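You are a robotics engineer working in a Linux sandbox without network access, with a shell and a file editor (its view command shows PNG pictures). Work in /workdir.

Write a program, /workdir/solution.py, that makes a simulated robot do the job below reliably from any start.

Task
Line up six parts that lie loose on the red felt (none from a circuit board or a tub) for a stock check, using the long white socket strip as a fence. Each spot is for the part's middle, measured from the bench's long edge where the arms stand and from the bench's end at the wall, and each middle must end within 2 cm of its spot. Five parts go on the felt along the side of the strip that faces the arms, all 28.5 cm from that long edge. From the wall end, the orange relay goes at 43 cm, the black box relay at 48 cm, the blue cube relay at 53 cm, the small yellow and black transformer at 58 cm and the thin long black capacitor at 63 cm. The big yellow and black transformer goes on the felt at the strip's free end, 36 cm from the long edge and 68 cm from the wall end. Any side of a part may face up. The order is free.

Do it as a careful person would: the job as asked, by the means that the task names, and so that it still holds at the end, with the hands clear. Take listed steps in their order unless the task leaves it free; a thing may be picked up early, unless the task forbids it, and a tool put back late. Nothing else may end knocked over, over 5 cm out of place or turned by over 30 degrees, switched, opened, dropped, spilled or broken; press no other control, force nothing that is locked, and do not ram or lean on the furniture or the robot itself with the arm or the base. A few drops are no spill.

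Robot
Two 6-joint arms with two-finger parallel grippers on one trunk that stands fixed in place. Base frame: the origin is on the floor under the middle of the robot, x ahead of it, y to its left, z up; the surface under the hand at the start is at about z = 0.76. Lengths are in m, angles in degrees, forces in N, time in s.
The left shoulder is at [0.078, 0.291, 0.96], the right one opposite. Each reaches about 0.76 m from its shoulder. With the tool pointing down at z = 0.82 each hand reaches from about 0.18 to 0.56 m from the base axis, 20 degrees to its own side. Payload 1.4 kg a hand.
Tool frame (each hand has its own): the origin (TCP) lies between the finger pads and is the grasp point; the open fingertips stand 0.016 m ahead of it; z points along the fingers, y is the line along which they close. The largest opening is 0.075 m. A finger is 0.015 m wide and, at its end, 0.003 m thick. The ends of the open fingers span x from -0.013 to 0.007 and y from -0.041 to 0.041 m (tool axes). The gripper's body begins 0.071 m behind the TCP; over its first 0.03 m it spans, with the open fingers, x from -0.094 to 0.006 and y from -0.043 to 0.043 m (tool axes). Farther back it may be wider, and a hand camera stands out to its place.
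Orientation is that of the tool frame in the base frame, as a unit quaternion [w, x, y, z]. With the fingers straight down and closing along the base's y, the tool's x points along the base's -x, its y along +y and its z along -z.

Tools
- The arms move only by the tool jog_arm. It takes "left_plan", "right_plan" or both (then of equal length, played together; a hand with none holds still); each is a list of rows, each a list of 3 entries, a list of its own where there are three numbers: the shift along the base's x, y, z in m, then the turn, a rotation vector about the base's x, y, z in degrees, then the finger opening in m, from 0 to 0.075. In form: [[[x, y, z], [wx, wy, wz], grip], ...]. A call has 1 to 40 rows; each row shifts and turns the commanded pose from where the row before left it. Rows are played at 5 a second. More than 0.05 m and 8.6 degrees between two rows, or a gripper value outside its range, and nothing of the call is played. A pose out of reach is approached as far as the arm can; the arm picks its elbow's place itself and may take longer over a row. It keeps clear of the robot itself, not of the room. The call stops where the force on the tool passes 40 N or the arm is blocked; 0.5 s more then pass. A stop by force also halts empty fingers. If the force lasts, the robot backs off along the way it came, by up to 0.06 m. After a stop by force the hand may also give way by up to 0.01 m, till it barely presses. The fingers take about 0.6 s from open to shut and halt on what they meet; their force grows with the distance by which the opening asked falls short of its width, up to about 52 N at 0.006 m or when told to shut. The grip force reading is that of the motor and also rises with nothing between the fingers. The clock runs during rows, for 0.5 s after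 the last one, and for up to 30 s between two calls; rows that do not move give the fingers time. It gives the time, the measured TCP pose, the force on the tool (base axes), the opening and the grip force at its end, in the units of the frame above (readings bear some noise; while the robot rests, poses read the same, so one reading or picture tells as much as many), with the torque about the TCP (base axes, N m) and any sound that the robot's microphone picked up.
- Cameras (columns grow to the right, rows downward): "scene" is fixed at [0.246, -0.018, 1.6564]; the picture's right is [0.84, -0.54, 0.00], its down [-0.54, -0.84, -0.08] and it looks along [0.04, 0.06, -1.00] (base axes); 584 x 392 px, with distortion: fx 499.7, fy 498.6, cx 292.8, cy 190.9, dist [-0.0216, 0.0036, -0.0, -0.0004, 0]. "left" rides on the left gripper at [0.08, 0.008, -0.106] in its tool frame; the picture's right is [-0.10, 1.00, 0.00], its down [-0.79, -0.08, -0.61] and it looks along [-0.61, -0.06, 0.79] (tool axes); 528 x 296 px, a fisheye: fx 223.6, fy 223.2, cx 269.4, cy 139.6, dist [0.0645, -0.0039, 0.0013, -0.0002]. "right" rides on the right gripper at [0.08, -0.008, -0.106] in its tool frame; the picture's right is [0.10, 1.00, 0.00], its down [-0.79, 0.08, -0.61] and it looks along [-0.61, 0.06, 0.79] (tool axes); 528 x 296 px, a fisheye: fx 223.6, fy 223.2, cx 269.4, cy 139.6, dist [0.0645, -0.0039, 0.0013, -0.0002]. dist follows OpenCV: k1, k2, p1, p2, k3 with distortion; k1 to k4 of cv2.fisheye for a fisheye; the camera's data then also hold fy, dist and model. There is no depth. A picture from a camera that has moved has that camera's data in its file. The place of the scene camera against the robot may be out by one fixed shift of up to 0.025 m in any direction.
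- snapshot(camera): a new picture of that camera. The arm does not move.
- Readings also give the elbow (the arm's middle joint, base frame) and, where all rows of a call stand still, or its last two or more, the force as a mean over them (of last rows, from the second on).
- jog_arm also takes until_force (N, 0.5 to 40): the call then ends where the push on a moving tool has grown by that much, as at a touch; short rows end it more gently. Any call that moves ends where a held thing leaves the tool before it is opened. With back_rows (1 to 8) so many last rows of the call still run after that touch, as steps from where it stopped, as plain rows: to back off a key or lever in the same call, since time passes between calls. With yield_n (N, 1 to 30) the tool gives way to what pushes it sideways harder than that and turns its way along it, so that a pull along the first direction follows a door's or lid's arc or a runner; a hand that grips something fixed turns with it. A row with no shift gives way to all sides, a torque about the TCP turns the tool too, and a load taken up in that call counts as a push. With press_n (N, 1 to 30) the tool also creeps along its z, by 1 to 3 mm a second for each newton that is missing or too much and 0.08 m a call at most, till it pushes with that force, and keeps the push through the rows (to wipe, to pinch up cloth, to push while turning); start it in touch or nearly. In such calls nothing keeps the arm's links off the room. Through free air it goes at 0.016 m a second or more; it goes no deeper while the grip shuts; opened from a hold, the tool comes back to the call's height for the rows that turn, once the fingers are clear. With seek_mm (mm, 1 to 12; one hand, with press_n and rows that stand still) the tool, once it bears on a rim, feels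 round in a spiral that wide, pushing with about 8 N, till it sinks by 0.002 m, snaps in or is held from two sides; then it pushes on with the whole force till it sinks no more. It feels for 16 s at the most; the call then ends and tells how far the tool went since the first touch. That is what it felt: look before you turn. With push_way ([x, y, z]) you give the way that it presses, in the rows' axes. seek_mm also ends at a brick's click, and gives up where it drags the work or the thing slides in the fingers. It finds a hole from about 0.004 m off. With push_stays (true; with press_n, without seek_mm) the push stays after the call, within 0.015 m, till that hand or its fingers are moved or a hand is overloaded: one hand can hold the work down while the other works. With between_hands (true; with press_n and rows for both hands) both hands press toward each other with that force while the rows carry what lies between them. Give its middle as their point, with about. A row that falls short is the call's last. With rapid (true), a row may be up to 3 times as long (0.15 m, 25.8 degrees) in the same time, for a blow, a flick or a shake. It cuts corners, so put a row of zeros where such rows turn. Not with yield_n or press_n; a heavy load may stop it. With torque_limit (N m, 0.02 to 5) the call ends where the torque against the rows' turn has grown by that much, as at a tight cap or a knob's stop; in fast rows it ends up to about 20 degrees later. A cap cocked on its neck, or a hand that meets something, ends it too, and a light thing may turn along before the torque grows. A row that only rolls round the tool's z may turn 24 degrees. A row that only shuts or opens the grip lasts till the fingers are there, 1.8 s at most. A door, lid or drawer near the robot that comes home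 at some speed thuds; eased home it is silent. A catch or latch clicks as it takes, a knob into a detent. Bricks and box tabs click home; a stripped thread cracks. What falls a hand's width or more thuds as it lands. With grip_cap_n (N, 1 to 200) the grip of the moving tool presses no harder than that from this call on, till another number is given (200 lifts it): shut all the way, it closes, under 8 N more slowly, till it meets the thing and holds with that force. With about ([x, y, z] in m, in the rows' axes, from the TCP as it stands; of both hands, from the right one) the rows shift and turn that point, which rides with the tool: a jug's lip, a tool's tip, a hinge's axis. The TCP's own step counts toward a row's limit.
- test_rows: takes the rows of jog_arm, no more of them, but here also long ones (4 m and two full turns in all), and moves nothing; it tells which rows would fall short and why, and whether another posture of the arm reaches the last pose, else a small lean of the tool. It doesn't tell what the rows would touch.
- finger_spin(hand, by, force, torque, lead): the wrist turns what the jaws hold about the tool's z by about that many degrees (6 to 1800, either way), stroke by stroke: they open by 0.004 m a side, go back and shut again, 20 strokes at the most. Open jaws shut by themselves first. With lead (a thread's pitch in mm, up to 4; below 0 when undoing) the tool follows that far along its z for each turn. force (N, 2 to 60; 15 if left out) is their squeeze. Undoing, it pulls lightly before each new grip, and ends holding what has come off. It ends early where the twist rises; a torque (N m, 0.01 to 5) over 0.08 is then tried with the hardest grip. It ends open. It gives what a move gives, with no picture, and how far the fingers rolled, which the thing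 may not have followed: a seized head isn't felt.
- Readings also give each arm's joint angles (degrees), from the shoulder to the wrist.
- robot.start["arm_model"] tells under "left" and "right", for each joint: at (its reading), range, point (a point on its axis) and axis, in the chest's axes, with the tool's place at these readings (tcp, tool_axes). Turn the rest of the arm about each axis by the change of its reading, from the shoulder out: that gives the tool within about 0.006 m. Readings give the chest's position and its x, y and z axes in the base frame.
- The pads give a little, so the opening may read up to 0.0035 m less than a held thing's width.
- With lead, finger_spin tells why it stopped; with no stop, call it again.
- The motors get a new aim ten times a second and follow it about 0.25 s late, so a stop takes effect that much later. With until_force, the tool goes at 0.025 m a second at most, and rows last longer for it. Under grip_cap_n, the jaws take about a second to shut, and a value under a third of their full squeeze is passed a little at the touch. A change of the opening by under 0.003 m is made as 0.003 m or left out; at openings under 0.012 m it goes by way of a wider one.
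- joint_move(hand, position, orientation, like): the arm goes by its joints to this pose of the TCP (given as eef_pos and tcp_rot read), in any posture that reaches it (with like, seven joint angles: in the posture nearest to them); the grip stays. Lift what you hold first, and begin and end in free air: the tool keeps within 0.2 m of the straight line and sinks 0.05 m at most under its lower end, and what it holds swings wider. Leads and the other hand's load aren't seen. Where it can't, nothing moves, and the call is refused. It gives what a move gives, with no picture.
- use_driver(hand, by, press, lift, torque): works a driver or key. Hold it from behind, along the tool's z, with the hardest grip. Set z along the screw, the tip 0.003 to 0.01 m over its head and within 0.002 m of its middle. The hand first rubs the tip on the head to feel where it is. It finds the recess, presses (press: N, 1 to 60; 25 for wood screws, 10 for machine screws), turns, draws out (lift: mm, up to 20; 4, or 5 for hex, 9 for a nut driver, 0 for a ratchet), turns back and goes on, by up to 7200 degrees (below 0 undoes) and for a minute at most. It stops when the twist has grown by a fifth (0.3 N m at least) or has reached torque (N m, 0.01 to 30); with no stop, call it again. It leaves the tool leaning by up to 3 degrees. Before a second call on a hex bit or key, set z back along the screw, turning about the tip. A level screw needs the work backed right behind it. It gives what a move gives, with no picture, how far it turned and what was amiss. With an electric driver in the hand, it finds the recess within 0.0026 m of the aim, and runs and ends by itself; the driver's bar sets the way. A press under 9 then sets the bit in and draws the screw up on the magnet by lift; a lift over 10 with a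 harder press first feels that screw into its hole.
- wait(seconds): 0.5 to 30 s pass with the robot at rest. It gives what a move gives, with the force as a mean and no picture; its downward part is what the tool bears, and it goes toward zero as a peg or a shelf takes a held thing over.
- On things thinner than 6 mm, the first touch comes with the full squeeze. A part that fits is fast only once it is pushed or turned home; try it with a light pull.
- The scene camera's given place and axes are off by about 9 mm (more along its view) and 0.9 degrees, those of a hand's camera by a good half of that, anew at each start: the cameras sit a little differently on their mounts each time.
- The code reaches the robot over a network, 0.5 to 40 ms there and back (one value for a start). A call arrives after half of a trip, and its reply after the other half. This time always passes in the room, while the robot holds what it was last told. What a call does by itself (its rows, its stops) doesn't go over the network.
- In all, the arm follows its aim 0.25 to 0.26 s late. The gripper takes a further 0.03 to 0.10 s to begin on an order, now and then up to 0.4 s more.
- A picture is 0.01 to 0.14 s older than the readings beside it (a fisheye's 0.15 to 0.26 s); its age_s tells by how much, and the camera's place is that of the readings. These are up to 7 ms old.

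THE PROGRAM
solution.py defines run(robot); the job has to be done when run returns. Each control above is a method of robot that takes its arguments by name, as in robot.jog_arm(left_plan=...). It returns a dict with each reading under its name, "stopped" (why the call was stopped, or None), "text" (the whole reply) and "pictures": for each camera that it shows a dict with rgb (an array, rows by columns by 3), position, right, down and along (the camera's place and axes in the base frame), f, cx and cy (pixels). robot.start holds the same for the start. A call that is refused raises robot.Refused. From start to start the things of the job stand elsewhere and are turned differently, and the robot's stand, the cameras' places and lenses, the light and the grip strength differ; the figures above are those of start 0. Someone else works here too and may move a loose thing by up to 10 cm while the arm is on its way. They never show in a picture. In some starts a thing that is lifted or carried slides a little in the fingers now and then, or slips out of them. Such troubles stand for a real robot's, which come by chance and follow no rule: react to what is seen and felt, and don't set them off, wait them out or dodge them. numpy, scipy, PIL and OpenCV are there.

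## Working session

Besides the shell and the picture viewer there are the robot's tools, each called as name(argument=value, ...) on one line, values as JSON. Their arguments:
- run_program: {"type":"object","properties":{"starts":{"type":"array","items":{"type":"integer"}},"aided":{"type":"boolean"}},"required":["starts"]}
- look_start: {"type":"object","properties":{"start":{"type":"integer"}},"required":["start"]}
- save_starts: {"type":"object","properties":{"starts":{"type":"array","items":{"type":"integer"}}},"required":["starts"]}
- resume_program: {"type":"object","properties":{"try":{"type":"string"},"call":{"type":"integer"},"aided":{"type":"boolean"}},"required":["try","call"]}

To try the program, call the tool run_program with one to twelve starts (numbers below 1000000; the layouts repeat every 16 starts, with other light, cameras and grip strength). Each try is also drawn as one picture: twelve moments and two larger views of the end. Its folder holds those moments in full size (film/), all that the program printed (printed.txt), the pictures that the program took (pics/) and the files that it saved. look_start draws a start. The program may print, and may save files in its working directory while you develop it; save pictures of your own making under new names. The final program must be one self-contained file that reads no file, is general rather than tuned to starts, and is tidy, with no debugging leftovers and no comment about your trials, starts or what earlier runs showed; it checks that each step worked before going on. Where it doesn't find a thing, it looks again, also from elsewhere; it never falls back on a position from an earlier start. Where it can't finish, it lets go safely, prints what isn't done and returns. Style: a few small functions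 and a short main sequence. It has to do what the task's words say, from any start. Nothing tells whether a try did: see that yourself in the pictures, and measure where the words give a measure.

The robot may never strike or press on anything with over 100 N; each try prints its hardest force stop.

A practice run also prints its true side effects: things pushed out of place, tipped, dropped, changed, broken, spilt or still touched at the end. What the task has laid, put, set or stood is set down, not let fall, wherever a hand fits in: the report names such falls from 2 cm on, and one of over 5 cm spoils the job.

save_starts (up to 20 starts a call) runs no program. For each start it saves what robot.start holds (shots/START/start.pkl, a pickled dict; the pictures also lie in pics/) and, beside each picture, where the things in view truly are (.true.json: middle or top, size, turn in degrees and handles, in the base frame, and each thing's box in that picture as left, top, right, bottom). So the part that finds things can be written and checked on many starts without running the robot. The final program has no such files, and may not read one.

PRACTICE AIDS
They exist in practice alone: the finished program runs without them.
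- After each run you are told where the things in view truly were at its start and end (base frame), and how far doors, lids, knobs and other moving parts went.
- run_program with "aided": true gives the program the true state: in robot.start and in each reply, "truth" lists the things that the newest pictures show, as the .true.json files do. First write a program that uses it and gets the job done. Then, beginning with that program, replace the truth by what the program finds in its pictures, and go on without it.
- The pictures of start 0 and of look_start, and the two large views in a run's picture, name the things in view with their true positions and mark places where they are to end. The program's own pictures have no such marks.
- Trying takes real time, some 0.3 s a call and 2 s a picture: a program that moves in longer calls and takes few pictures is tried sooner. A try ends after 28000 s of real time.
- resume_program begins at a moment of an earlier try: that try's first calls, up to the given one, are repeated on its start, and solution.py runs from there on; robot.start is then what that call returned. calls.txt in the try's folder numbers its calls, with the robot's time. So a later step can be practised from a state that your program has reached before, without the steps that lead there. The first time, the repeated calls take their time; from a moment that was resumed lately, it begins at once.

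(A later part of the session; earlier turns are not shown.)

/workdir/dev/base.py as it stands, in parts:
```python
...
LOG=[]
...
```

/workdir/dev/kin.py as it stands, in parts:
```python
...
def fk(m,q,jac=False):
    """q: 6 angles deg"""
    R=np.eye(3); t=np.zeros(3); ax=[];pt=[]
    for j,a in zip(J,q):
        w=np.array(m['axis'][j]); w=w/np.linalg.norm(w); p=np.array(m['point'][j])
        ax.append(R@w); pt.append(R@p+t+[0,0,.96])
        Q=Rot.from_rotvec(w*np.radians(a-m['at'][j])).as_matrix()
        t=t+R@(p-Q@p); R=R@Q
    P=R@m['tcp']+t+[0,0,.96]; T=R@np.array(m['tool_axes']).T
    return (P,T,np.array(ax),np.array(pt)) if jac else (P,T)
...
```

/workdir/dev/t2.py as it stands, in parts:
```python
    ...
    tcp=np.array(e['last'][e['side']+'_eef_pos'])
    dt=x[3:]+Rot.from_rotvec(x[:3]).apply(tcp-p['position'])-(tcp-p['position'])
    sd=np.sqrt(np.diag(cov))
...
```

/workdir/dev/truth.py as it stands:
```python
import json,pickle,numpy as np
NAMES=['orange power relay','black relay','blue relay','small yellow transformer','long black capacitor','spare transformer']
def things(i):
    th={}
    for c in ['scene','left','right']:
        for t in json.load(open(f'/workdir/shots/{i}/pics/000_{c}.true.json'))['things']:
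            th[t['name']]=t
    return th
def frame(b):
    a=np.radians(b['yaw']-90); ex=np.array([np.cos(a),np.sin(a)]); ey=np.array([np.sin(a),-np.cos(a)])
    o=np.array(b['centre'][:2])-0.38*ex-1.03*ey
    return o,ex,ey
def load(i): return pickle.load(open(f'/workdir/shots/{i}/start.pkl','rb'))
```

View /workdir/dev/t.png

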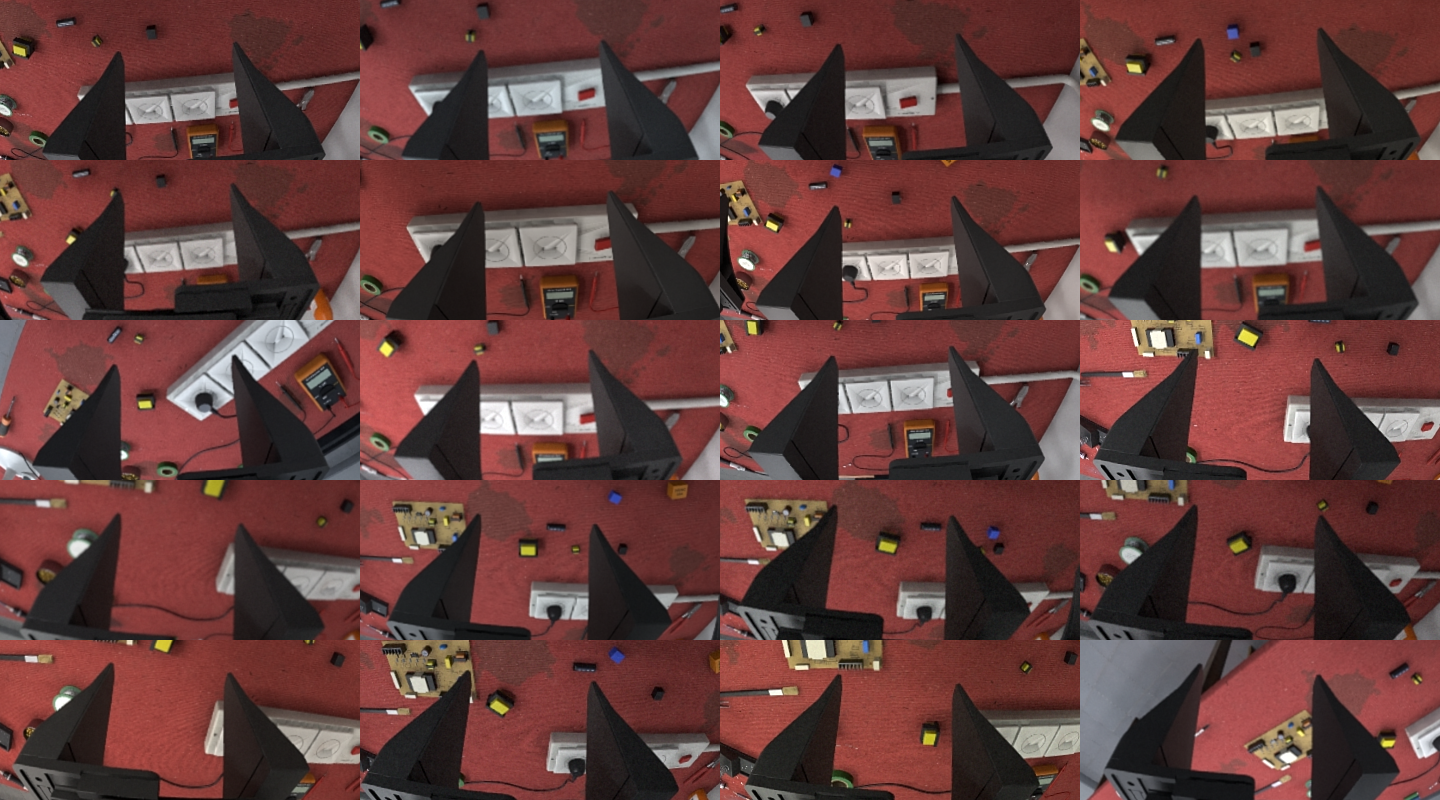

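```bash
cd /workdir/dev; cat > p1.py <<'E'
"""Line up six loose parts along the socket strip.

Every hand-camera picture feeds one least-squares fit of the arms' joint and
camera errors, the bench's two edges and the parts' places. The spots are
measured from those edges. Each part is looked at closely, carried over, set
down and looked at again, until the pictures show all six on their spots.

Lengths are in metres and angles in degrees. Poses are 4 x 4 matrices in the
base frame. Bench coordinates are (from the long edge, from the wall end).
"""
import itertools
from dataclasses import dataclass, field

import cv2
import numpy as np
from scipy import ndimage
from scipy.optimize import least_squares
from scipy.spatial.transform import Rotation

FELT = 0.76
OPEN = 0.075
CELL = 0.0025
FLOOR_PLAN = np.stack(np.meshgrid(np.arange(0.05, 0.8, CELL), np.arange(-0.6, 0.6, CELL), indexing="ij"), -1)
FINGERTIPS = np.array([[0.007, -0.039, 0.016], [0.007, 0.039, 0.016]])
# Likely size of an arm's errors: six joint offsets, base shift, camera turn, camera shift.
ARM_ERRORS = np.r_[0.5, 1, 1, 3.5, 2.5, 2.5, [0.02] * 3, [0.5] * 3, [0.006] * 3]


@dataclass(eq=False)
class Part:
    name: str
    colour: str
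    size: tuple
    spot: tuple
    round: bool = False
    yellow: bool = False
    stay: "Stay" = None
    tried: list = field(default_factory=list)


@dataclass(eq=False)
class Stay:
    """One spell of a part lying in one place, with its sightings there."""
    centre: np.ndarray
    sightings: list = field(default_factory=list)


@dataclass
class Sighting:
    view: "View"
    ray: np.ndarray
    height: float
    yaw: float
    match: float

    @property
    def centre(self):
        return self.view.land(self.ray, self.height)


def wanted_parts():
    return [
        Part("orange relay", "orange", (0.029, 0.025, 0.020), (0.285, 0.43)),
        Part("black relay", "dark", (0.019, 0.015, 0.014), (0.285, 0.48)),
        Part("blue relay", "blue", (0.016, 0.015, 0.015), (0.285, 0.53)),
        Part("small transformer", "dark", (0.015, 0.012, 0.013), (0.285, 0.58), yellow=True),
        Part("capacitor", "dark", (0.032, 0.013, 0.013), (0.285, 0.63), round=True),
        Part("big transformer", "dark", (0.035, 0.029, 0.027), (0.36, 0.68), yellow=True),
    ]


# ---------------------------------------------------------------- geometry

def rigid(turn, shift):
    pose = np.zeros(np.shape(turn)[:-2] + (4, 4))
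    pose[..., :3, :3], pose[..., :3, 3], pose[..., 3, 3] = turn, shift, 1
    return pose


def carry(pose, points):
    return points @ np.swapaxes(pose[..., :3, :3], -1, -2) + pose[..., None, :3, 3]


def unit(vectors):
    return vectors / np.linalg.norm(vectors, axis=-1, keepdims=True)


def about_z(yaw):
    return Rotation.from_euler("z", yaw, degrees=True).as_matrix()


def ramp(value, zero, one):
    return np.clip((value - zero) / (one - zero), 0, 1)


def blur(image, sigma):
    return cv2.GaussianBlur(image, (0, 0), sigma)


# ---------------------------------------------------------------- arms

class Kinematics:
    def __init__(self, model, chest):
        self.joints = [k for k, (low, high) in enumerate(model["range"]) if low < high]
        self.zero, self.limits, points, axes = (
            np.array(model[key])[self.joints] for key in ("at", "range", "point", "axis"))
        self.axes, self.points = unit(axes), points + chest
        self.base = self.points[0, :2]
        self.tool = rigid(Rotation.from_matrix(np.transpose(model["tool_axes"])).as_matrix(), chest + model["tcp"])
        self.twists = np.zeros((6, 4, 4))
        self.twists[:, :3, :3] = np.cross(np.eye(3), self.axes[:, None])
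        self.twists[:, :3, 3] = np.cross(self.points, self.axes)

    def links(self, angles):
        """How far each link has moved from where the model has it."""
        a = np.radians(angles - self.zero)[..., None, None]
        steps = np.eye(4) + np.sin(a) * self.twists + (1 - np.cos(a)) * (self.twists @ self.twists)
        return list(itertools.accumulate(np.moveaxis(steps, -3, 0), np.matmul))

    def correction(self, angles, errors):
        """What turns a pose as read into the true one."""
        slip = self.links(angles + errors[:6])[-1] @ np.linalg.inv(self.links(angles)[-1])
        return rigid(np.eye(3), errors[6:9]) @ slip


# ---------------------------------------------------------------- vision

class View:
    """One hand-camera picture, split into colour layers."""

    def __init__(self, arm, picture):
        self.arm, self.angles = arm, arm.angles()
        axes = Rotation.from_matrix(np.transpose([picture["right"], picture["down"], picture["along"]]))
        self.pose = self.read_pose = rigid(axes.as_matrix(), picture["position"])
        self.lens = np.array([[picture["f"], 0, picture["cx"]], [0, picture["fy"], picture["cy"]], [0, 0, 1]])
        self.distortion = np.array(picture["dist"], float)
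        self.layers = colour_layers(picture["rgb"])
        self.outline = self.rays(felt_outline(self.layers["felt"], self.lens))
        self.tips = carry(np.linalg.inv(self.read_pose) @ arm.read_pose(), FINGERTIPS)
        self.tip_pixels = [find_fingertip(self.layers["felt"], guess) for guess in self.pixels(self.tips)]

    def pixels(self, local):
        across = np.hypot(local[..., 0], local[..., 1]) + 1e-9
        angle = np.arctan2(across, local[..., 2])
        radius = angle * np.polyval(np.r_[self.distortion[::-1], 1], angle ** 2)
        return local[..., :2] * (radius / across)[..., None] * np.diag(self.lens)[:2] + self.lens[:2, 2]

    def rays(self, pixels):
        if not len(pixels):
            return np.zeros((0, 3))
        flat = cv2.fisheye.undistortPoints(np.array(pixels, float)[:, None], self.lens, self.distortion)
        return unit(np.c_[flat[:, 0], np.ones(len(flat))])

    def local(self, points):
        return (points - self.pose[:3, 3]) @ self.pose[:3, :3]

    def land(self, rays, height):
        """Where rays from the camera come down to a height."""
        eye, way = self.pose[:3, 3], rays @ self.pose[:3, :3].T
        return eye + way * (height - eye[2]) / np.minimum(way[..., 2:], -1e-3)

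    def from_above(self, layer, grid, height):
        points = np.dstack([grid, np.full(grid.shape[:2], height)])
        return cv2.remap(self.layers[layer], self.pixels(self.local(points)).astype("f4"), None, cv2.INTER_LINEAR)


def colour_layers(rgb):
    """Soft masks, judged against the felt nearby so that light and shade cancel out."""
    red, green, blue = cv2.split(blur(rgb.astype("f4"), 0.6))
    redness = red - green
    reddish = (green < 0.66 * red) & (green - blue < 0.14 * red) & (red > 25)
    usual = np.median(redness[reddish]) if reddish.any() else 255
    weight = (reddish & (redness > 0.35 * usual)).astype("f4")
    level = (blur(weight * redness, 10) + 0.01 * usual) / (blur(weight, 10) + 0.01)
    brightness = (blur(weight * red, 10) + 0.02 * usual) / (blur(weight, 10) + 0.01)
    solid = ramp(redness / level, 0.75, 0.25)
    warm = ramp((green - blue) / level, 0.08, 0.38)
    yellow = warm * ramp(green / (red + 1), 0.78, 0.86)
    orange = warm * ramp(green / (red + 1), 0.88, 0.78)
    bluish = ramp((blue - np.maximum(red, green)) / level, 0.05, 0.35) * ramp(blue / (red + 1), 1.2, 1.5)
    white = ramp(np.minimum(red, blue) / brightness, 0.6, 0.8)
    layers = dict(felt=(1 - solid) * (1 - warm), yellow=yellow, orange=orange,
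                  dark=solid * (1 - bluish) * (1 - orange) * (1 - white),
                  blue=solid * np.minimum(2 * blur(bluish, 2), 1))
    return {name: layer.astype("f4") for name, layer in layers.items()}


def felt_outline(felt, lens):
    """Pixels on the felt's outer border, without those where the picture ends."""
    fine = (cv2.resize(felt, None, fx=4, fy=4) > 0.5).astype("u1")
    borders = [c[::24, 0] for c in cv2.findContours(fine, cv2.RETR_EXTERNAL, cv2.CHAIN_APPROX_NONE)[0] if len(c) > 800]
    pixels = (np.concatenate(borders + [np.zeros((0, 2))]) + 0.5) / 4 - 0.5
    inside = ((pixels > 3) & (pixels < np.array(felt.shape[::-1]) - 4)).all(1)
    return pixels[inside & (np.linalg.norm(pixels - lens[:2, 2], axis=1) < 1.13 * lens[0, 0])]


def find_fingertip(felt, guess):
    """The top of the finger near a pixel, if it stands out against bare felt."""
    corner = guess.astype(int) - (24, 22)
    window = cv2.resize(felt[corner[1]:corner[1] + 56, corner[0]:corner[0] + 48], None, fx=4, fy=4) < 0.5
    labels = ndimage.label(window)[0]
    rows, columns = np.nonzero(labels == np.bincount(labels[-1], window[-1]).argmax())
    top = rows.min()
    if top == 0 or np.ptp(columns[rows < top + 40]) > 56:
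        return np.full(2, np.nan)
    return corner + (np.array([columns[rows < top + 8].mean(), top]) + 0.5) / 4 - 0.5


def corners(part):
    if part.round:
        circle = np.radians(np.arange(0, 360, 30))
        return np.array([(end, np.cos(a), np.sin(a)) for end in (-1, 1) for a in circle]) * part.size / 2
    return np.array(list(itertools.product((-1, 1), repeat=3))) * part.size / 2


def match_silhouette(view, part, guess):
    """Slide and turn the part's silhouette over the picture near a place; None if it does not fit."""
    centre, step, yaws = guess, part.size[0] / 32, np.arange(0, 180, 5)
    shapes = corners(part) @ about_z(-yaws)
    for slack in (12, 6):
        outlines = (view.land(view.local(centre + shapes), centre[2]) - centre)[..., 1::-1] / step
        half = int(np.abs(outlines).max()) + 2
        if half > 80:
            return None
        stencils = np.zeros((len(yaws), 2 * half + 1, 2 * half + 1), "f4")
        for stencil, outline in zip(stencils, outlines):
            cv2.fillConvexPoly(stencil, cv2.convexHull(np.int32((outline + half) * 16)), 1, cv2.LINE_8, 4)
        grid = centre[:2] + step * (np.moveaxis(np.indices([2 * (half + slack) + 1] * 2), 0, -1) - half - slack)
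        patch = view.from_above(part.colour, grid, centre[2]) - 0.5
        scores = np.array([blur(cv2.matchTemplate(patch, s, cv2.TM_CCORR), 1) for s in stencils])
        best = ndimage.gaussian_filter1d(scores.max((1, 2)), 1, mode="wrap").argmax()
        shift = np.array(ndimage.center_of_mass(np.maximum(scores[best] - scores[best].max() + 10, 0))) - slack
        centre = centre + np.r_[shift * step, 0]
    inside = np.pad(stencils[best], slack) > 0
    gap = ndimage.distance_transform_edt(~inside)
    ring = (gap > 3) & (gap < 8)
    own, felt, yellow = (view.from_above(layer, grid + shift * step, centre[2])
                         for layer in (part.colour, "felt", "yellow"))
    match = own[inside].mean() - 2 * own[ring].mean()
    found = Sighting(view, unit(view.local(centre)), centre[2], yaws[best], match)
    found.stats = (own[inside].mean(), own[ring].mean(), felt[ring].mean(), yellow[inside].mean())
    return found


def find_part(view, part):
    """Everything in the picture that looks like the part and lies loose on the felt."""
    height, sigma = FELT + part.size[2] / 2, 0.35 * part.size[1] / CELL
    own, felt = (view.from_above(layer, FLOOR_PLAN, height) for layer in (part.colour, "felt"))
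    blob = blur(own, sigma) * blur(felt, 4 * sigma)
    peaks = np.nonzero((blob == cv2.dilate(blob, np.ones((7, 7)))) & (blob > 0.25))
    guesses = FLOOR_PLAN[peaks][np.argsort(-blob[peaks])[:8]]
    found = (match_silhouette(view, part, np.r_[guess, height]) for guess in guesses)
    return [sighting for sighting in found if sighting]
E
cat > u1.py <<'E'
"""detector statistics on logged views with true camera poses"""
from p1 import *
import pickle,time,sys
from truth import NAMES,things,frame,load
class FA:
    def __init__(s,last,side): s.l,s.s=last,side
    def angles(s): return np.array(s.l[s.s+'_joint angles'])[[0,1,3,4,5,6]]
    def read_pose(s): return rigid(Rotation.from_quat(s.l[s.s+'_tcp_rot'],scalar_first=True).as_matrix(),s.l[s.s+'_eef_pos'])
def views(run):
    out,th,fr,m=pickle.load(open(f'obs_{run}.pkl','rb')); LOG=pickle.load(open(f'../runs/{run}/log.pkl','rb'))
    for e,l in zip(out,LOG):
        if e['cam']=='scene' or e['r']>.6 or len(e['obs'])<3: continue
        v=View(FA(l['last'],e['cam']),l['snap']['pictures'][e['cam']]); v.rgb=l['snap']['pictures'][e['cam']]['rgb']
        v.pose=rigid(Rotation.from_rotvec(e['x'][:3]).as_matrix()@e['R'],e['t']+e['x'][3:])
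        yield v,th
if __name__=='__main__':
    R=[]
    for run in ['003_start0','005_start4','005_start5','005_start12','005_start7']:
        t=time.time(); n=0
        for k,(v,th) in enumerate(views(run)):
            n+=1
            for j,p in enumerate(wanted_parts()):
                T=th[NAMES[j]]
                for f in find_part(v,p):
                    d=f.centre[:2]-T['centre'][:2]
                    near=min(th,key=lambda n:np.linalg.norm(f.centre[:2]-th[n]['centre'][:2]))
                    R.append(dict(run=run,k=k,j=j,d=d,yaw=f.yaw-T['yaw'],stats=f.stats,dist=np.linalg.norm(f.centre-v.pose[:3,3]),near=near,c=f.centre,h=v.pose[2,3]-FELT))
        print(run,n,(time.time()-t)/n)
    pickle.dump(R,open('u1.pkl','wb'))
E
python u1.py
cat > u2.py <<'E'
import pickle,numpy as np,matplotlib
matplotlib.use('Agg'); import matplotlib.pyplot as plt
R=pickle.load(open('u1.pkl','rb'))
fig,ax=plt.subplots(4,6,figsize=(20,13))
for j in range(6):
    E=[r for r in R if r['j']==j]; S=np.array([r['stats'] for r in E]); ok=np.array([np.linalg.norm(r['d'])<.012 for r in E]); D=np.array([r['dist'] for r in E]); Y=np.array([r['yaw'] for r in E])
    for m,c in((~ok,'r'),(ok,'g')):
        ax[0,j].plot(S[m,0],S[m,1],c+'.',ms=3); ax[1,j].plot(S[m,2],S[m,3],c+'.',ms=3); ax[2,j].plot(D[m],S[m,0]-2*S[m,1],c+'.',ms=3)
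    ax[3,j].plot(D[ok],(Y[ok]+45)%180-45,'g.',ms=3)
plt.tight_layout(); plt.savefig('t.png',dpi=78)
E
python u2.py
```

```text
003_start0 22 1.855957107110457
005_start4 31 1.5764439490533644
005_start5 35 1.643795210974557
005_start12 39 1.848621869698549
005_start7 20 1.7080214023590088Traceback (most recent call last):
  File "/workdir/dev/u2.py", line 1, in <module>
    import pickle,numpy as np,matplotlib
ModuleNotFoundError: No module named 'matplotlib'
```

```bash
cd /workdir/dev; cat > plot.py <<'E'
import cv2,numpy as np
def panel(sets,xr,yr,title='',w=260,h=240):
    im=np.full((h,w,3),255,'u1')
    f=lambda x,y:(int((x-xr[0])/(xr[1]-xr[0])*(w-1)),int((yr[1]-y)/(yr[1]-yr[0])*(h-1)))
    for x in np.linspace(*xr,6)[:-1]: cv2.line(im,f(x,yr[0]),f(x,yr[1]),(220,220,220)); cv2.putText(im,'%.2g'%x,(f(x,0)[0]+1,h-3),0,.33,(0,0,0))
    for y in np.linspace(*yr,6)[1:-1]: cv2.line(im,f(xr[0],y),f(xr[1],y),(220,220,220)); cv2.putText(im,'%.2g'%y,(1,f(0,y)[1]),0,.33,(0,0,0))
    for X,Y,c in sets:
        for x,y in zip(X,Y):
            if np.isfinite(x+y): cv2.circle(im,f(np.clip(x,*xr),np.clip(y,*yr)),1,c,-1)
    cv2.putText(im,title,(20,12),0,.4,(0,0,0)); cv2.rectangle(im,(0,0),(w-1,h-1),(0,0,0))
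    return im
RED,GREEN=(0,0,230),(0,150,0)
E
cat > u2.py <<'E'
import pickle
from plot import *
R=pickle.load(open('u1.pkl','rb')); cols=[]
for j in range(6):
    E=[r for r in R if r['j']==j]; S=np.array([r['stats'] for r in E]); ok=np.array([np.linalg.norm(r['d'])<.012 for r in E]); D=np.array([r['dist'] for r in E]); Y=np.array([r['yaw'] for r in E])
    P=lambda X,Y,*a:panel([(X[~ok],Y[~ok],RED),(X[ok],Y[ok],GREEN)],*a)
    cols.append(np.vstack([P(S[:,0],S[:,1],(.5,1),(0,.5),'inside/ring'),P(S[:,2],S[:,3],(.5,1),(0,.5),'felt/yellow'),P(D,S[:,0]-2*S[:,1],(.1,.6),(0,1),'dist/match'),panel([(D[ok],(Y[ok]+45)%180-45,GREEN)],(.1,.6),(-45,135),'dist/yaw')]))
cv2.imwrite('t.png',np.hstack(cols))
E
python u2.py
```

```text
(no output)
```

View /workdir/dev/t.png

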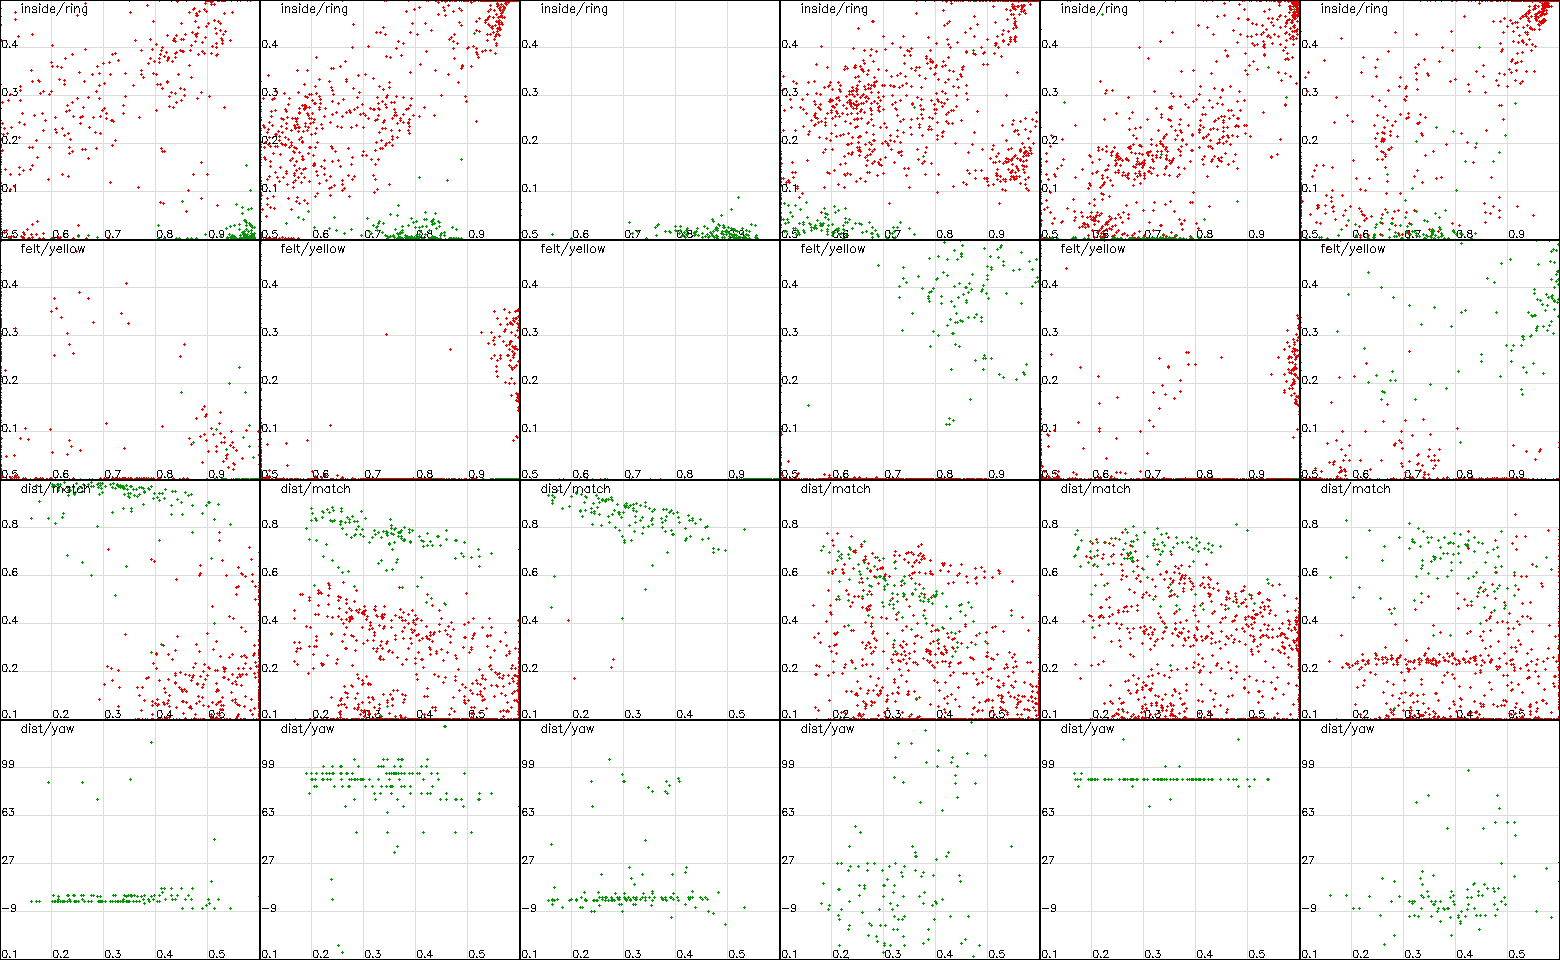

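```bash
cd /workdir/dev; cat > u3.py <<'E'
from u1 import *
V=[]
for run in ['003_start0','005_start4','005_start5','005_start12','005_start7']:
    V+=[(v,th) for v,th in views(run)]
pickle.dump(V,open('V.pkl','wb'))
E
cat > u4.py <<'E'
from u1 import *
V=[]
for run in ['003_start0','005_start4','005_start5','005_start12','005_start7']:
    V+=[(v,th) for v,th in views(run)]
rows=[]
for j in (3,5,4):
    C=[]
    for v,th in V:
        T=th[NAMES[j]]; c=np.array(T['centre']); u=v.pixels(v.local(c)); d=np.linalg.norm(c-v.pose[:3,3])
        if 15<u[1]<110 and 60<u[0]<470: C.append((d,v,T,u))
    C.sort(key=lambda x:x[0]); C=C[:20 if j==3 else 10]
    az=lambda x:(np.degrees(np.arctan2(*(x[1].pose[:2,3]-x[2]['centre'][:2])[::-1]))-x[2]['yaw'])%360
    C.sort(key=az); a=[];b=[]
    for x in C:
        d,v,T,u=x; h=int(224*(0.016 if j==3 else 0.032)/d)
        f=lambda im:cv2.resize(cv2.getRectSubPix(im,(2*h+1,2*h+1),tuple(map(float,u))),(156,156),interpolation=cv2.INTER_CUBIC)
        im=np.clip(f(v.rgb)[...,::-1]*1.5,0,255).astype('u1').copy(); cv2.putText(im,'%d el%d'%(az(x),np.degrees(np.arccos((v.pose[2,3]-.767)/d))),(2,12),0,.45,(255,255,255)); a.append(im)
        b.append(cv2.cvtColor(np.clip(f(v.layers['dark'])*255,0,255).astype('u1'),cv2.COLOR_GRAY2BGR))
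    for k in range(0,len(a),10): rows+=[np.hstack(a[k:k+10])]+([np.hstack(b[k:k+10])] if k==0 else [])
cv2.imwrite('t.png',np.vstack(rows))
E
python u4.py
```

```text
(no output)
```

View /workdir/dev/t.png

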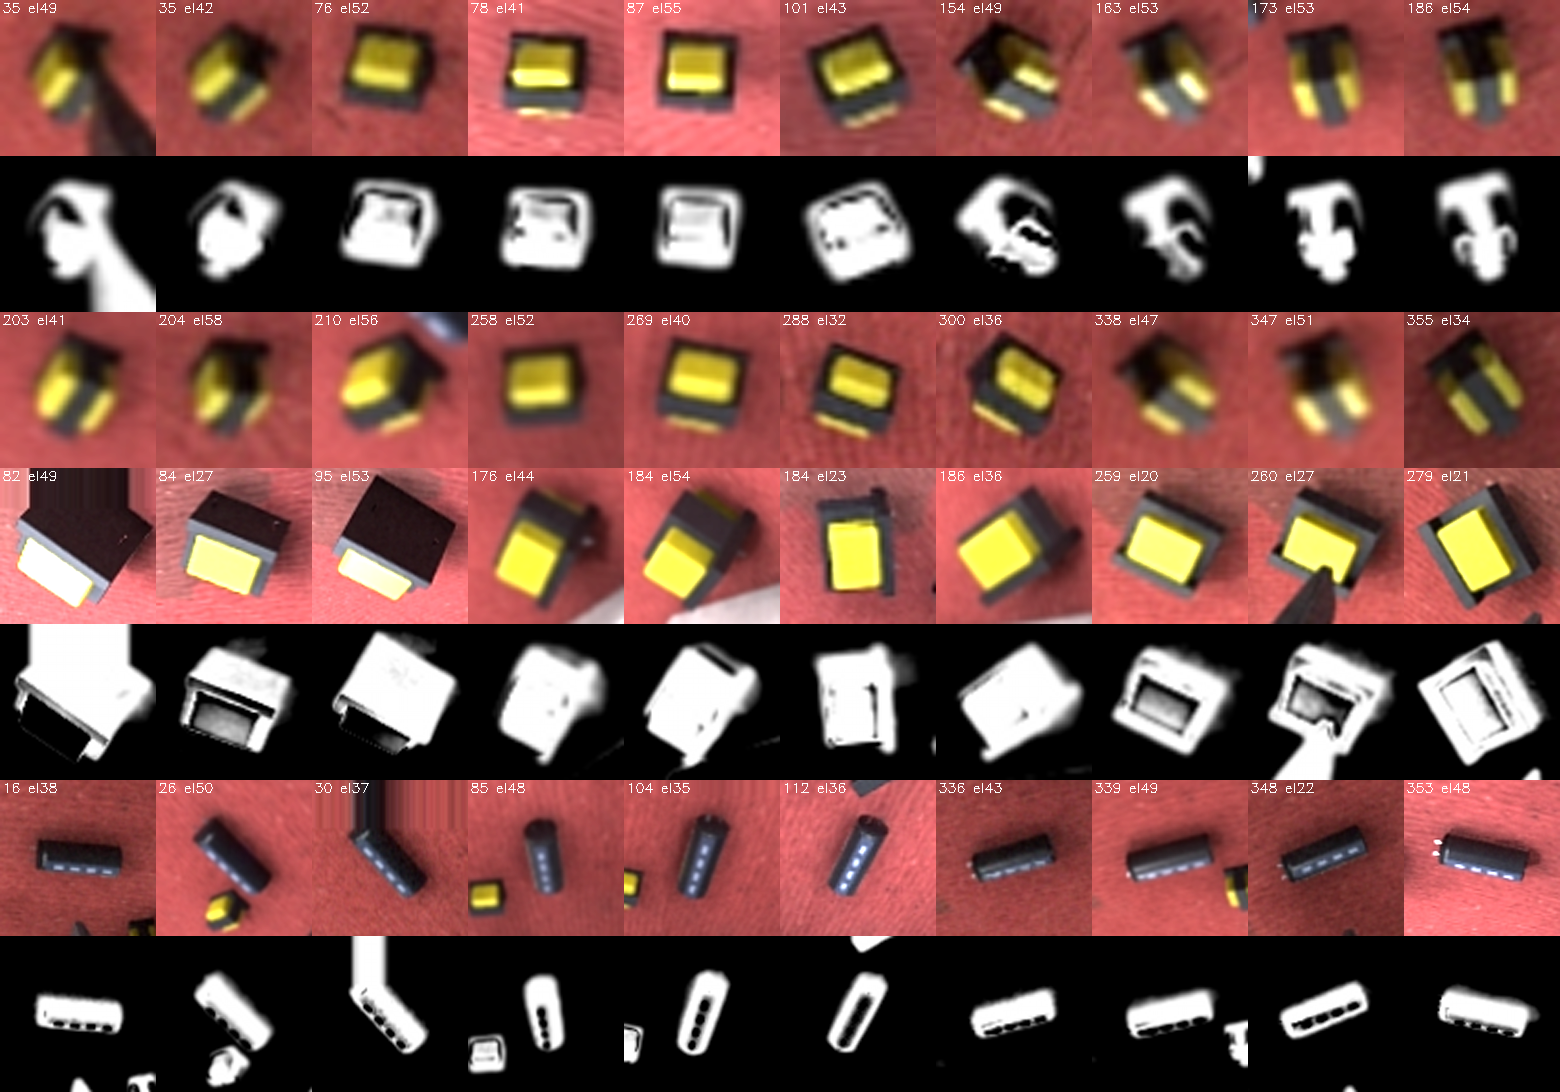

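```bash
cd /workdir/dev; python - <<'E'
s=open('p1.py').read()
a=s.index("    solid = ramp(redness / level"); b=s.index("def felt_outline")
s=s[:a]+'''    solid = ramp(redness / level, 0.75, 0.25)
    warm = ramp((green - blue) / level, 0.08, 0.38)
    felt = (1 - solid) * (1 - warm)
    yellow = warm * ramp(green / (red + 1), 0.78, 0.86)
    bluish = ramp((blue - np.maximum(red, green)) / level, 0.05, 0.35) * ramp(blue / (red + 1), 1.2, 1.5)
    white = ramp(np.minimum(red, blue) / brightness, 0.72, 0.88) * (1 - warm)
    bright = cv2.dilate(cv2.erode(warm - yellow + bluish + white, np.ones((5, 5))), np.ones((7, 7)))
    layers = dict(felt=felt, yellow=yellow, orange=warm - yellow, blue=solid * np.minimum(2 * blur(bluish, 2), 1),
                  dark=(1 - felt) * np.maximum(1 - bright, 0))
    return {name: layer.astype("f4") for name, layer in layers.items()}


'''+s[b:]
a=s.index("def corners(part)"); b=s.index("def match_silhouette")
s=s[:a]+s[b:]
s=s.replace("shapes = corners(part) @","shapes = (part.hull - (0, 0, part.size[2] / 2)) @")
a=s.index("@dataclass(eq=False)\nclass Part"); b=s.index("@dataclass(eq=False)\nclass Stay")
s=s[:a]+'''class Part:
    def __init__(self, name, spot, colour, hull_mm, yellow=False):
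        self.name, self.spot, self.colour, self.yellow = name, np.array(spot), colour, yellow
        self.hull = np.array(hull_mm) / 1000
        self.size = np.ptp(self.hull, axis=0)
        self.stay = None
        self.tried = []


'''+s[b:]
a=s.index("def wanted_parts"); b=s.index("# ---------------------------------------------------------------- geometry")
s=s[:a]+'''def box(length, width, height):
    return list(itertools.product((-length / 2, length / 2), (-width / 2, width / 2), (0, height)))


def lying_cylinder(length, radius):
    return [(end, radius * np.cos(a), radius * (1 + np.sin(a)))
            for end in (-length / 2, length / 2) for a in np.radians(np.arange(0, 360, 30))]


def wanted_parts():
    return [
        Part("orange relay", (0.285, 0.43), "orange", box(29, 25, 20)),
        Part("black relay", (0.285, 0.48), "dark", box(19, 15, 14)),
        Part("blue relay", (0.285, 0.53), "blue", box(16, 15, 15)),
        Part("small transformer", (0.285, 0.58), "dark", box(15, 12, 2) + box(14, 4, 13) + box(10, 10, 10), True),
        Part("capacitor", (0.285, 0.63), "dark", lying_cylinder(32, 6.3)),
        Part("big transformer", (0.36, 0.68), "dark", box(35, 27, 21) + box(28, 22, 29), True),
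    ]


'''+s[b:]
open('p1.py','w').write(s)
E
cat > u5.py <<'E'
"""fit shape parameters"""
from u1 import *
from scipy.optimize import minimize
V=[]
for run in ['003_start0','005_start4','005_start5','005_start12','005_start7']:
    V+=[(v,th) for v,th in views(run)]
P=wanted_parts()
M={0:(lambda p:box(*p),[29,25,20]),1:(lambda p:box(*p),[19,15,14]),2:(lambda p:box(*p),[16,15,15]),
 3:(lambda p:box(p[0],p[1],2)+box(p[2],p[3],p[4])+box(p[5],p[6],p[7]),[15,12,14,4,13,10,10,10]),4:(lambda p:lying_cylinder(*p),[32,6.3]),5:(lambda p:box(*p[:3])+box(*p[3:]),[35,27,21,28,22,29])}
for j,(mk,p0) in M.items():
    D=[]
    for v,th in V:
        T=th[NAMES[j]]; c=np.array(T['centre']); u=v.pixels(v.local(c)); d=np.linalg.norm(c-v.pose[:3,3])
        if not(20<u[1]<200 and 60<u[0]<470 and d<(.32 if j<5 else .4)): continue
        f=match_silhouette(v,P[j],np.r_[c[:2],FELT+P[j].size[2]/2])
        if f is None or f.stats[1]>.06 or f.stats[0]<.6: continue
        step=P[j].size[0]/64; grid=f.centre[:2]+step*(np.moveaxis(np.indices([201]*2),0,-1)-100)
        D.append((v,f.centre,T['yaw']+(90 if j in(1,4) else 0),v.from_above(P[j].colour,grid,f.centre[2])-.5,step))
    def cost(p):
        H=np.array(mk(p))/1000; s=0
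        for v,c,yaw,pt,step in D:
            o=(v.land(v.local(np.r_[c[:2],FELT]+H@about_z(-yaw)),c[2])-c)[:,1::-1]/step
            st=np.zeros((193,193),'u1'); cv2.fillConvexPoly(st,cv2.convexHull(np.int32((o+96)*16)),255,cv2.LINE_AA,4)
            s+=cv2.matchTemplate(pt,st.astype('f4')/255,cv2.TM_CCORR).max()
        return -s/len(D)
    p=np.array(p0,float); best=c0=cost(p)
    for st in(1,1,1,.5,.5):
        for k in range(len(p)):
            for sg in(1,-1):
                while True:
                    q=p.copy(); q[k]+=sg*st; c=cost(q)
                    if c<best-.01: best,p=c,q
                    else: break
    print(NAMES[j],len(D),p,c0,best,flush=True)
E
python u5.py
```

```text
orange power relay 51 [29.5 25.5 20. ] -3102.3186 -3114.6912
black relay 50 [17.5 14.  13. ] -2322.3193 -2479.058
blue relay 55 [15.5 14.  15. ] -3214.9631 -3259.1982
small yellow transformer 8 [15.5 10.  15.   3.  13.   8.  13.5 10. ] -2973.7505 -3036.6128
long black capacitor 46 [31.5  6.3] -833.66943 -834.8975
spare transformer 30 [34.5 26.5 20.5 24.5 21.5 29. ] -2979.3586 -2998.2375
```

```bash
cd /workdir/dev; python - <<'E'
s=open('p1.py').read()
s=s.replace('box(19, 15, 14)','box(18, 14, 13.5)').replace('box(16, 15, 15)','box(16, 14.5, 15)').replace('box(15, 12, 2) + box(14, 4, 13) + box(10, 10, 10)','box(15, 11, 2) + box(15, 3, 13) + box(9, 12, 10)').replace('box(28, 22, 29)','box(25, 22, 29)')
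a=s.index("def match_silhouette")
s=s[:a]+'''def silhouettes(view, part, centre, yaws, step):
    """The part as this view would show it at each yaw, drawn on a level grid through its centre."""
    shapes = (part.hull - (0, 0, part.size[2] / 2)) @ about_z(-yaws)
    outlines = (view.land(view.local(centre + shapes), centre[2]) - centre)[..., 1::-1] / step
    half = min(int(np.abs(outlines).max()) + 2, 80)
    stencils = np.zeros((len(yaws), 2 * half + 1, 2 * half + 1), "f4")
    for stencil, outline in zip(stencils, outlines):
        cv2.fillConvexPoly(stencil, cv2.convexHull(np.int32((outline + half) * 16)), 1, cv2.LINE_8, 4)
    return stencils


def square_grid(centre, count, step):
    return centre[:2] + step * (np.moveaxis(np.indices((count, count)), 0, -1) - count // 2)


def match_silhouette(view, part, centre):
    """Slide and turn the part's silhouette over the picture near a place, and judge the best fit."""
    for cells, slack, yaws in ((16, 6, np.arange(0, 180, 15)), (40, 5, np.arange(0, 180, 5))):
        step = part.size[0] / cells
        stencils = silhouettes(view, part, centre, yaws, step)
        patch = view.from_above(part.colour, square_grid(centre, stencils.shape[1] + 2 * slack, step), centre[2])
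        scores = np.array([blur(cv2.matchTemplate(patch - 0.5, s, cv2.TM_CCORR), 1) for s in stencils])
        best = ndimage.gaussian_filter1d(scores.max((1, 2)), 1, mode="wrap").argmax()
        peak = np.maximum(scores[best] - scores[best].max() + cells / 4, 0)
        centre = centre + np.r_[np.array(ndimage.center_of_mass(peak)) - slack, 0] * step
        inside = np.pad(stencils[best], cells // 2) > 0
        gap = ndimage.distance_transform_edt(~inside) * step / (0.001 + 0.006 * np.linalg.norm(view.local(centre)))
        ring = (gap > 1) & (gap < 2.5)
        own, felt, yellow = (view.from_above(layer, square_grid(centre, len(inside), step), centre[2])
                             for layer in (part.colour, "felt", "yellow"))
        match = own[inside].mean() - 2 * own[ring].mean()
        if match < 0.3 or felt[ring].mean() < 0.4:
            return None
    found = Sighting(view, unit(view.local(centre)), centre[2], yaws[best], match)
    found.stats = (own[inside].mean(), own[ring].mean(), felt[ring].mean(), yellow[inside].mean())
    return found


def find_part(view, part):
    """Everything in the picture that looks like the part and lies loose on the felt."""
    height, sigma = FELT + part.size[2] / 2, 0.35 * part.size[1] / CELL
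    own, felt = (view.from_above(layer, FLOOR_PLAN, height) for layer in (part.colour, "felt"))
    blob = blur(own, sigma) * blur(felt, 4 * sigma)
    peaks = (blob == cv2.dilate(blob, np.ones((7, 7)))) & (blob > 0.25)
    guesses = [np.r_[place, height] for place in FLOOR_PLAN[peaks]]
    found = (match_silhouette(view, part, guess) for guess in guesses if np.linalg.norm(view.local(guess)) < 0.5)
    return [sighting for sighting in found if sighting]
'''
open('p1.py','w').write(s)
E
python u1.py; python u2.py
```

```text
003_start0 22 1.0086538249796086
005_start4 31 0.8663436828121063
005_start5 35 0.8058694975716727
005_start12 39 0.8438114875402206
005_start7 20 0.8958178400993347
```

View /workdir/dev/t.png

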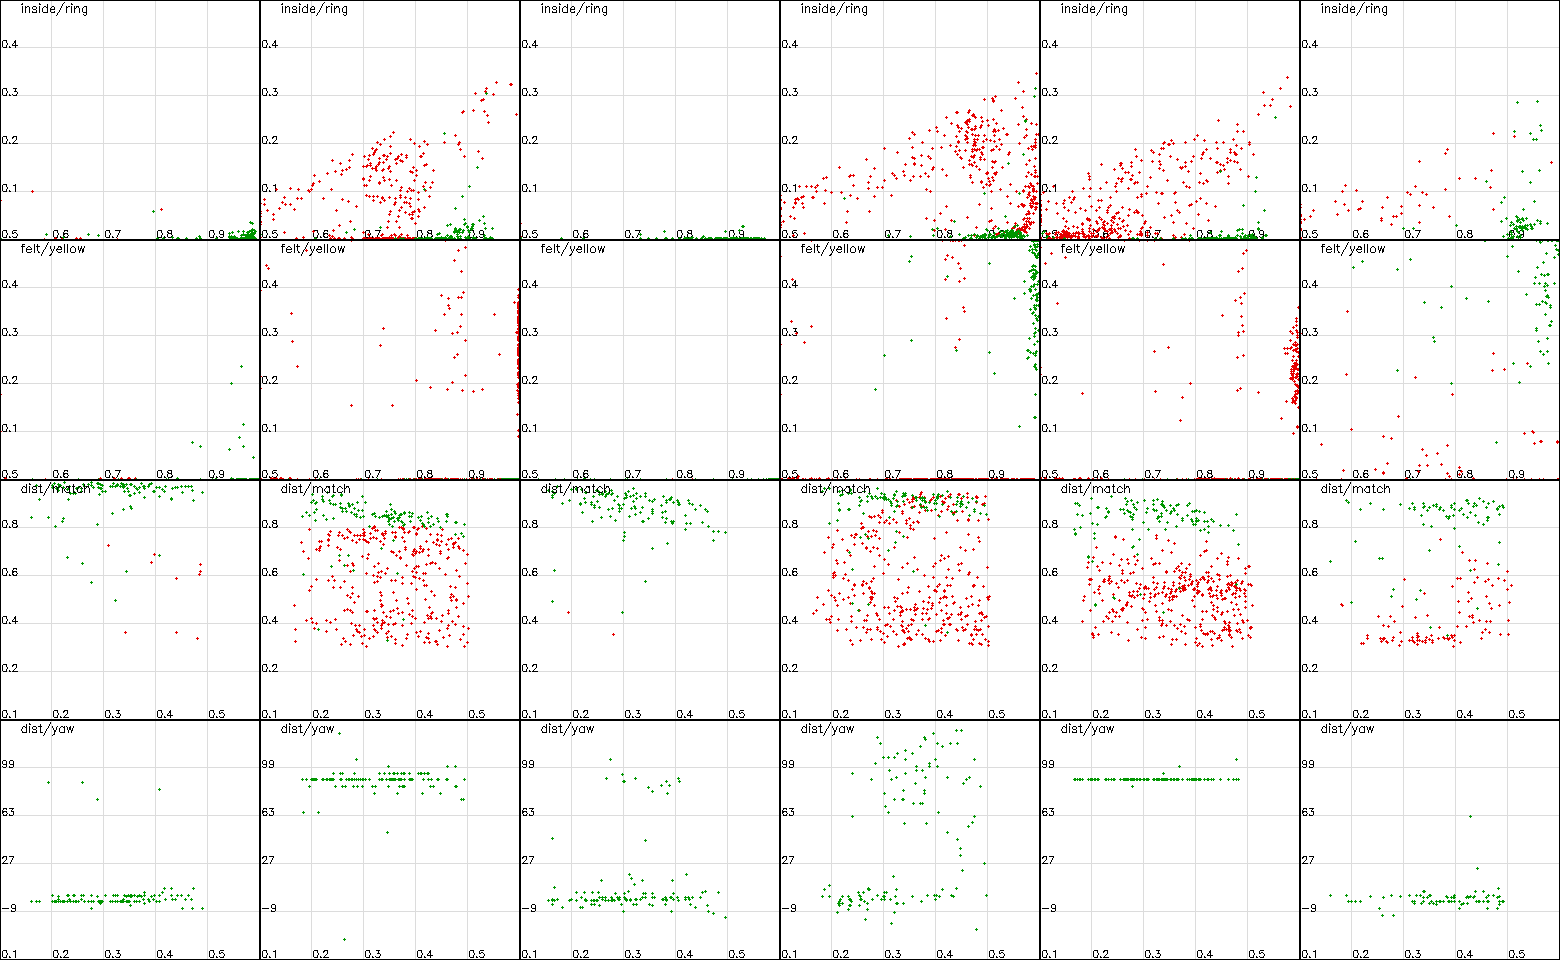

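```bash
cd /workdir/dev; cat > u6.py <<'E'
from u1 import *
R=pickle.load(open('u1.pkl','rb')); V={run:[v for v,_ in views(run)] for run in {r['run'] for r in R}}
F=[];T=[]
for r in R:
    j=r['j']; i,ring,felt,y=r['stats']; m=i-2*ring
    if j in(3,5) and y<.1 or j in(1,4) and y>.05: continue
    (T if np.linalg.norm(r['d'])<.012 else F).append((m,r))
def crop(m,r):
    v=V[r['run']][r['k']]; u=v.pixels(v.local(r['c'])); h=int(224*.04/r['dist'])
    im=cv2.resize(cv2.getRectSubPix(v.rgb,(2*h+1,2*h+1),tuple(map(float,u))),(130,130),interpolation=cv2.INTER_CUBIC)[...,::-1].copy()
    cv2.putText(im,'%s %.2f f%.2f'%(['or','bk','bl','st','cap','BT'][r['j']],m,r['stats'][2]),(2,12),0,.42,(0,255,0)); cv2.putText(im,'d%.2f e%.0f'%(r['dist'],1000*np.linalg.norm(r['d'])),(2,125),0,.42,(0,255,0)); cv2.circle(im,(65,65),2,(0,255,0)); return im
F.sort(key=lambda x:-x[0]); T.sort(key=lambda x:x[0])
ims=[crop(*x) for x in F[:60]]+[crop(*x) for x in T[:36]]
cv2.imwrite('t.png',np.vstack([np.hstack(ims[k:k+12]) for k in range(0,96,12)]))
print(len(T),len(F),[ (t,sum(m>t for m,_ in T),sum(m>t for m,_ in F)) for t in(.5,.6,.65,.7,.75,.8)])
E
python u6.py
```

```text
733 493 [(0.5, np.int64(716), np.int64(235)), (0.6, np.int64(704), np.int64(100)), (0.65, np.int64(694), np.int64(54)), (0.7, np.int64(680), np.int64(27)), (0.75, np.int64(665), np.int64(15)), (0.8, np.int64(636), np.int64(6))]
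```

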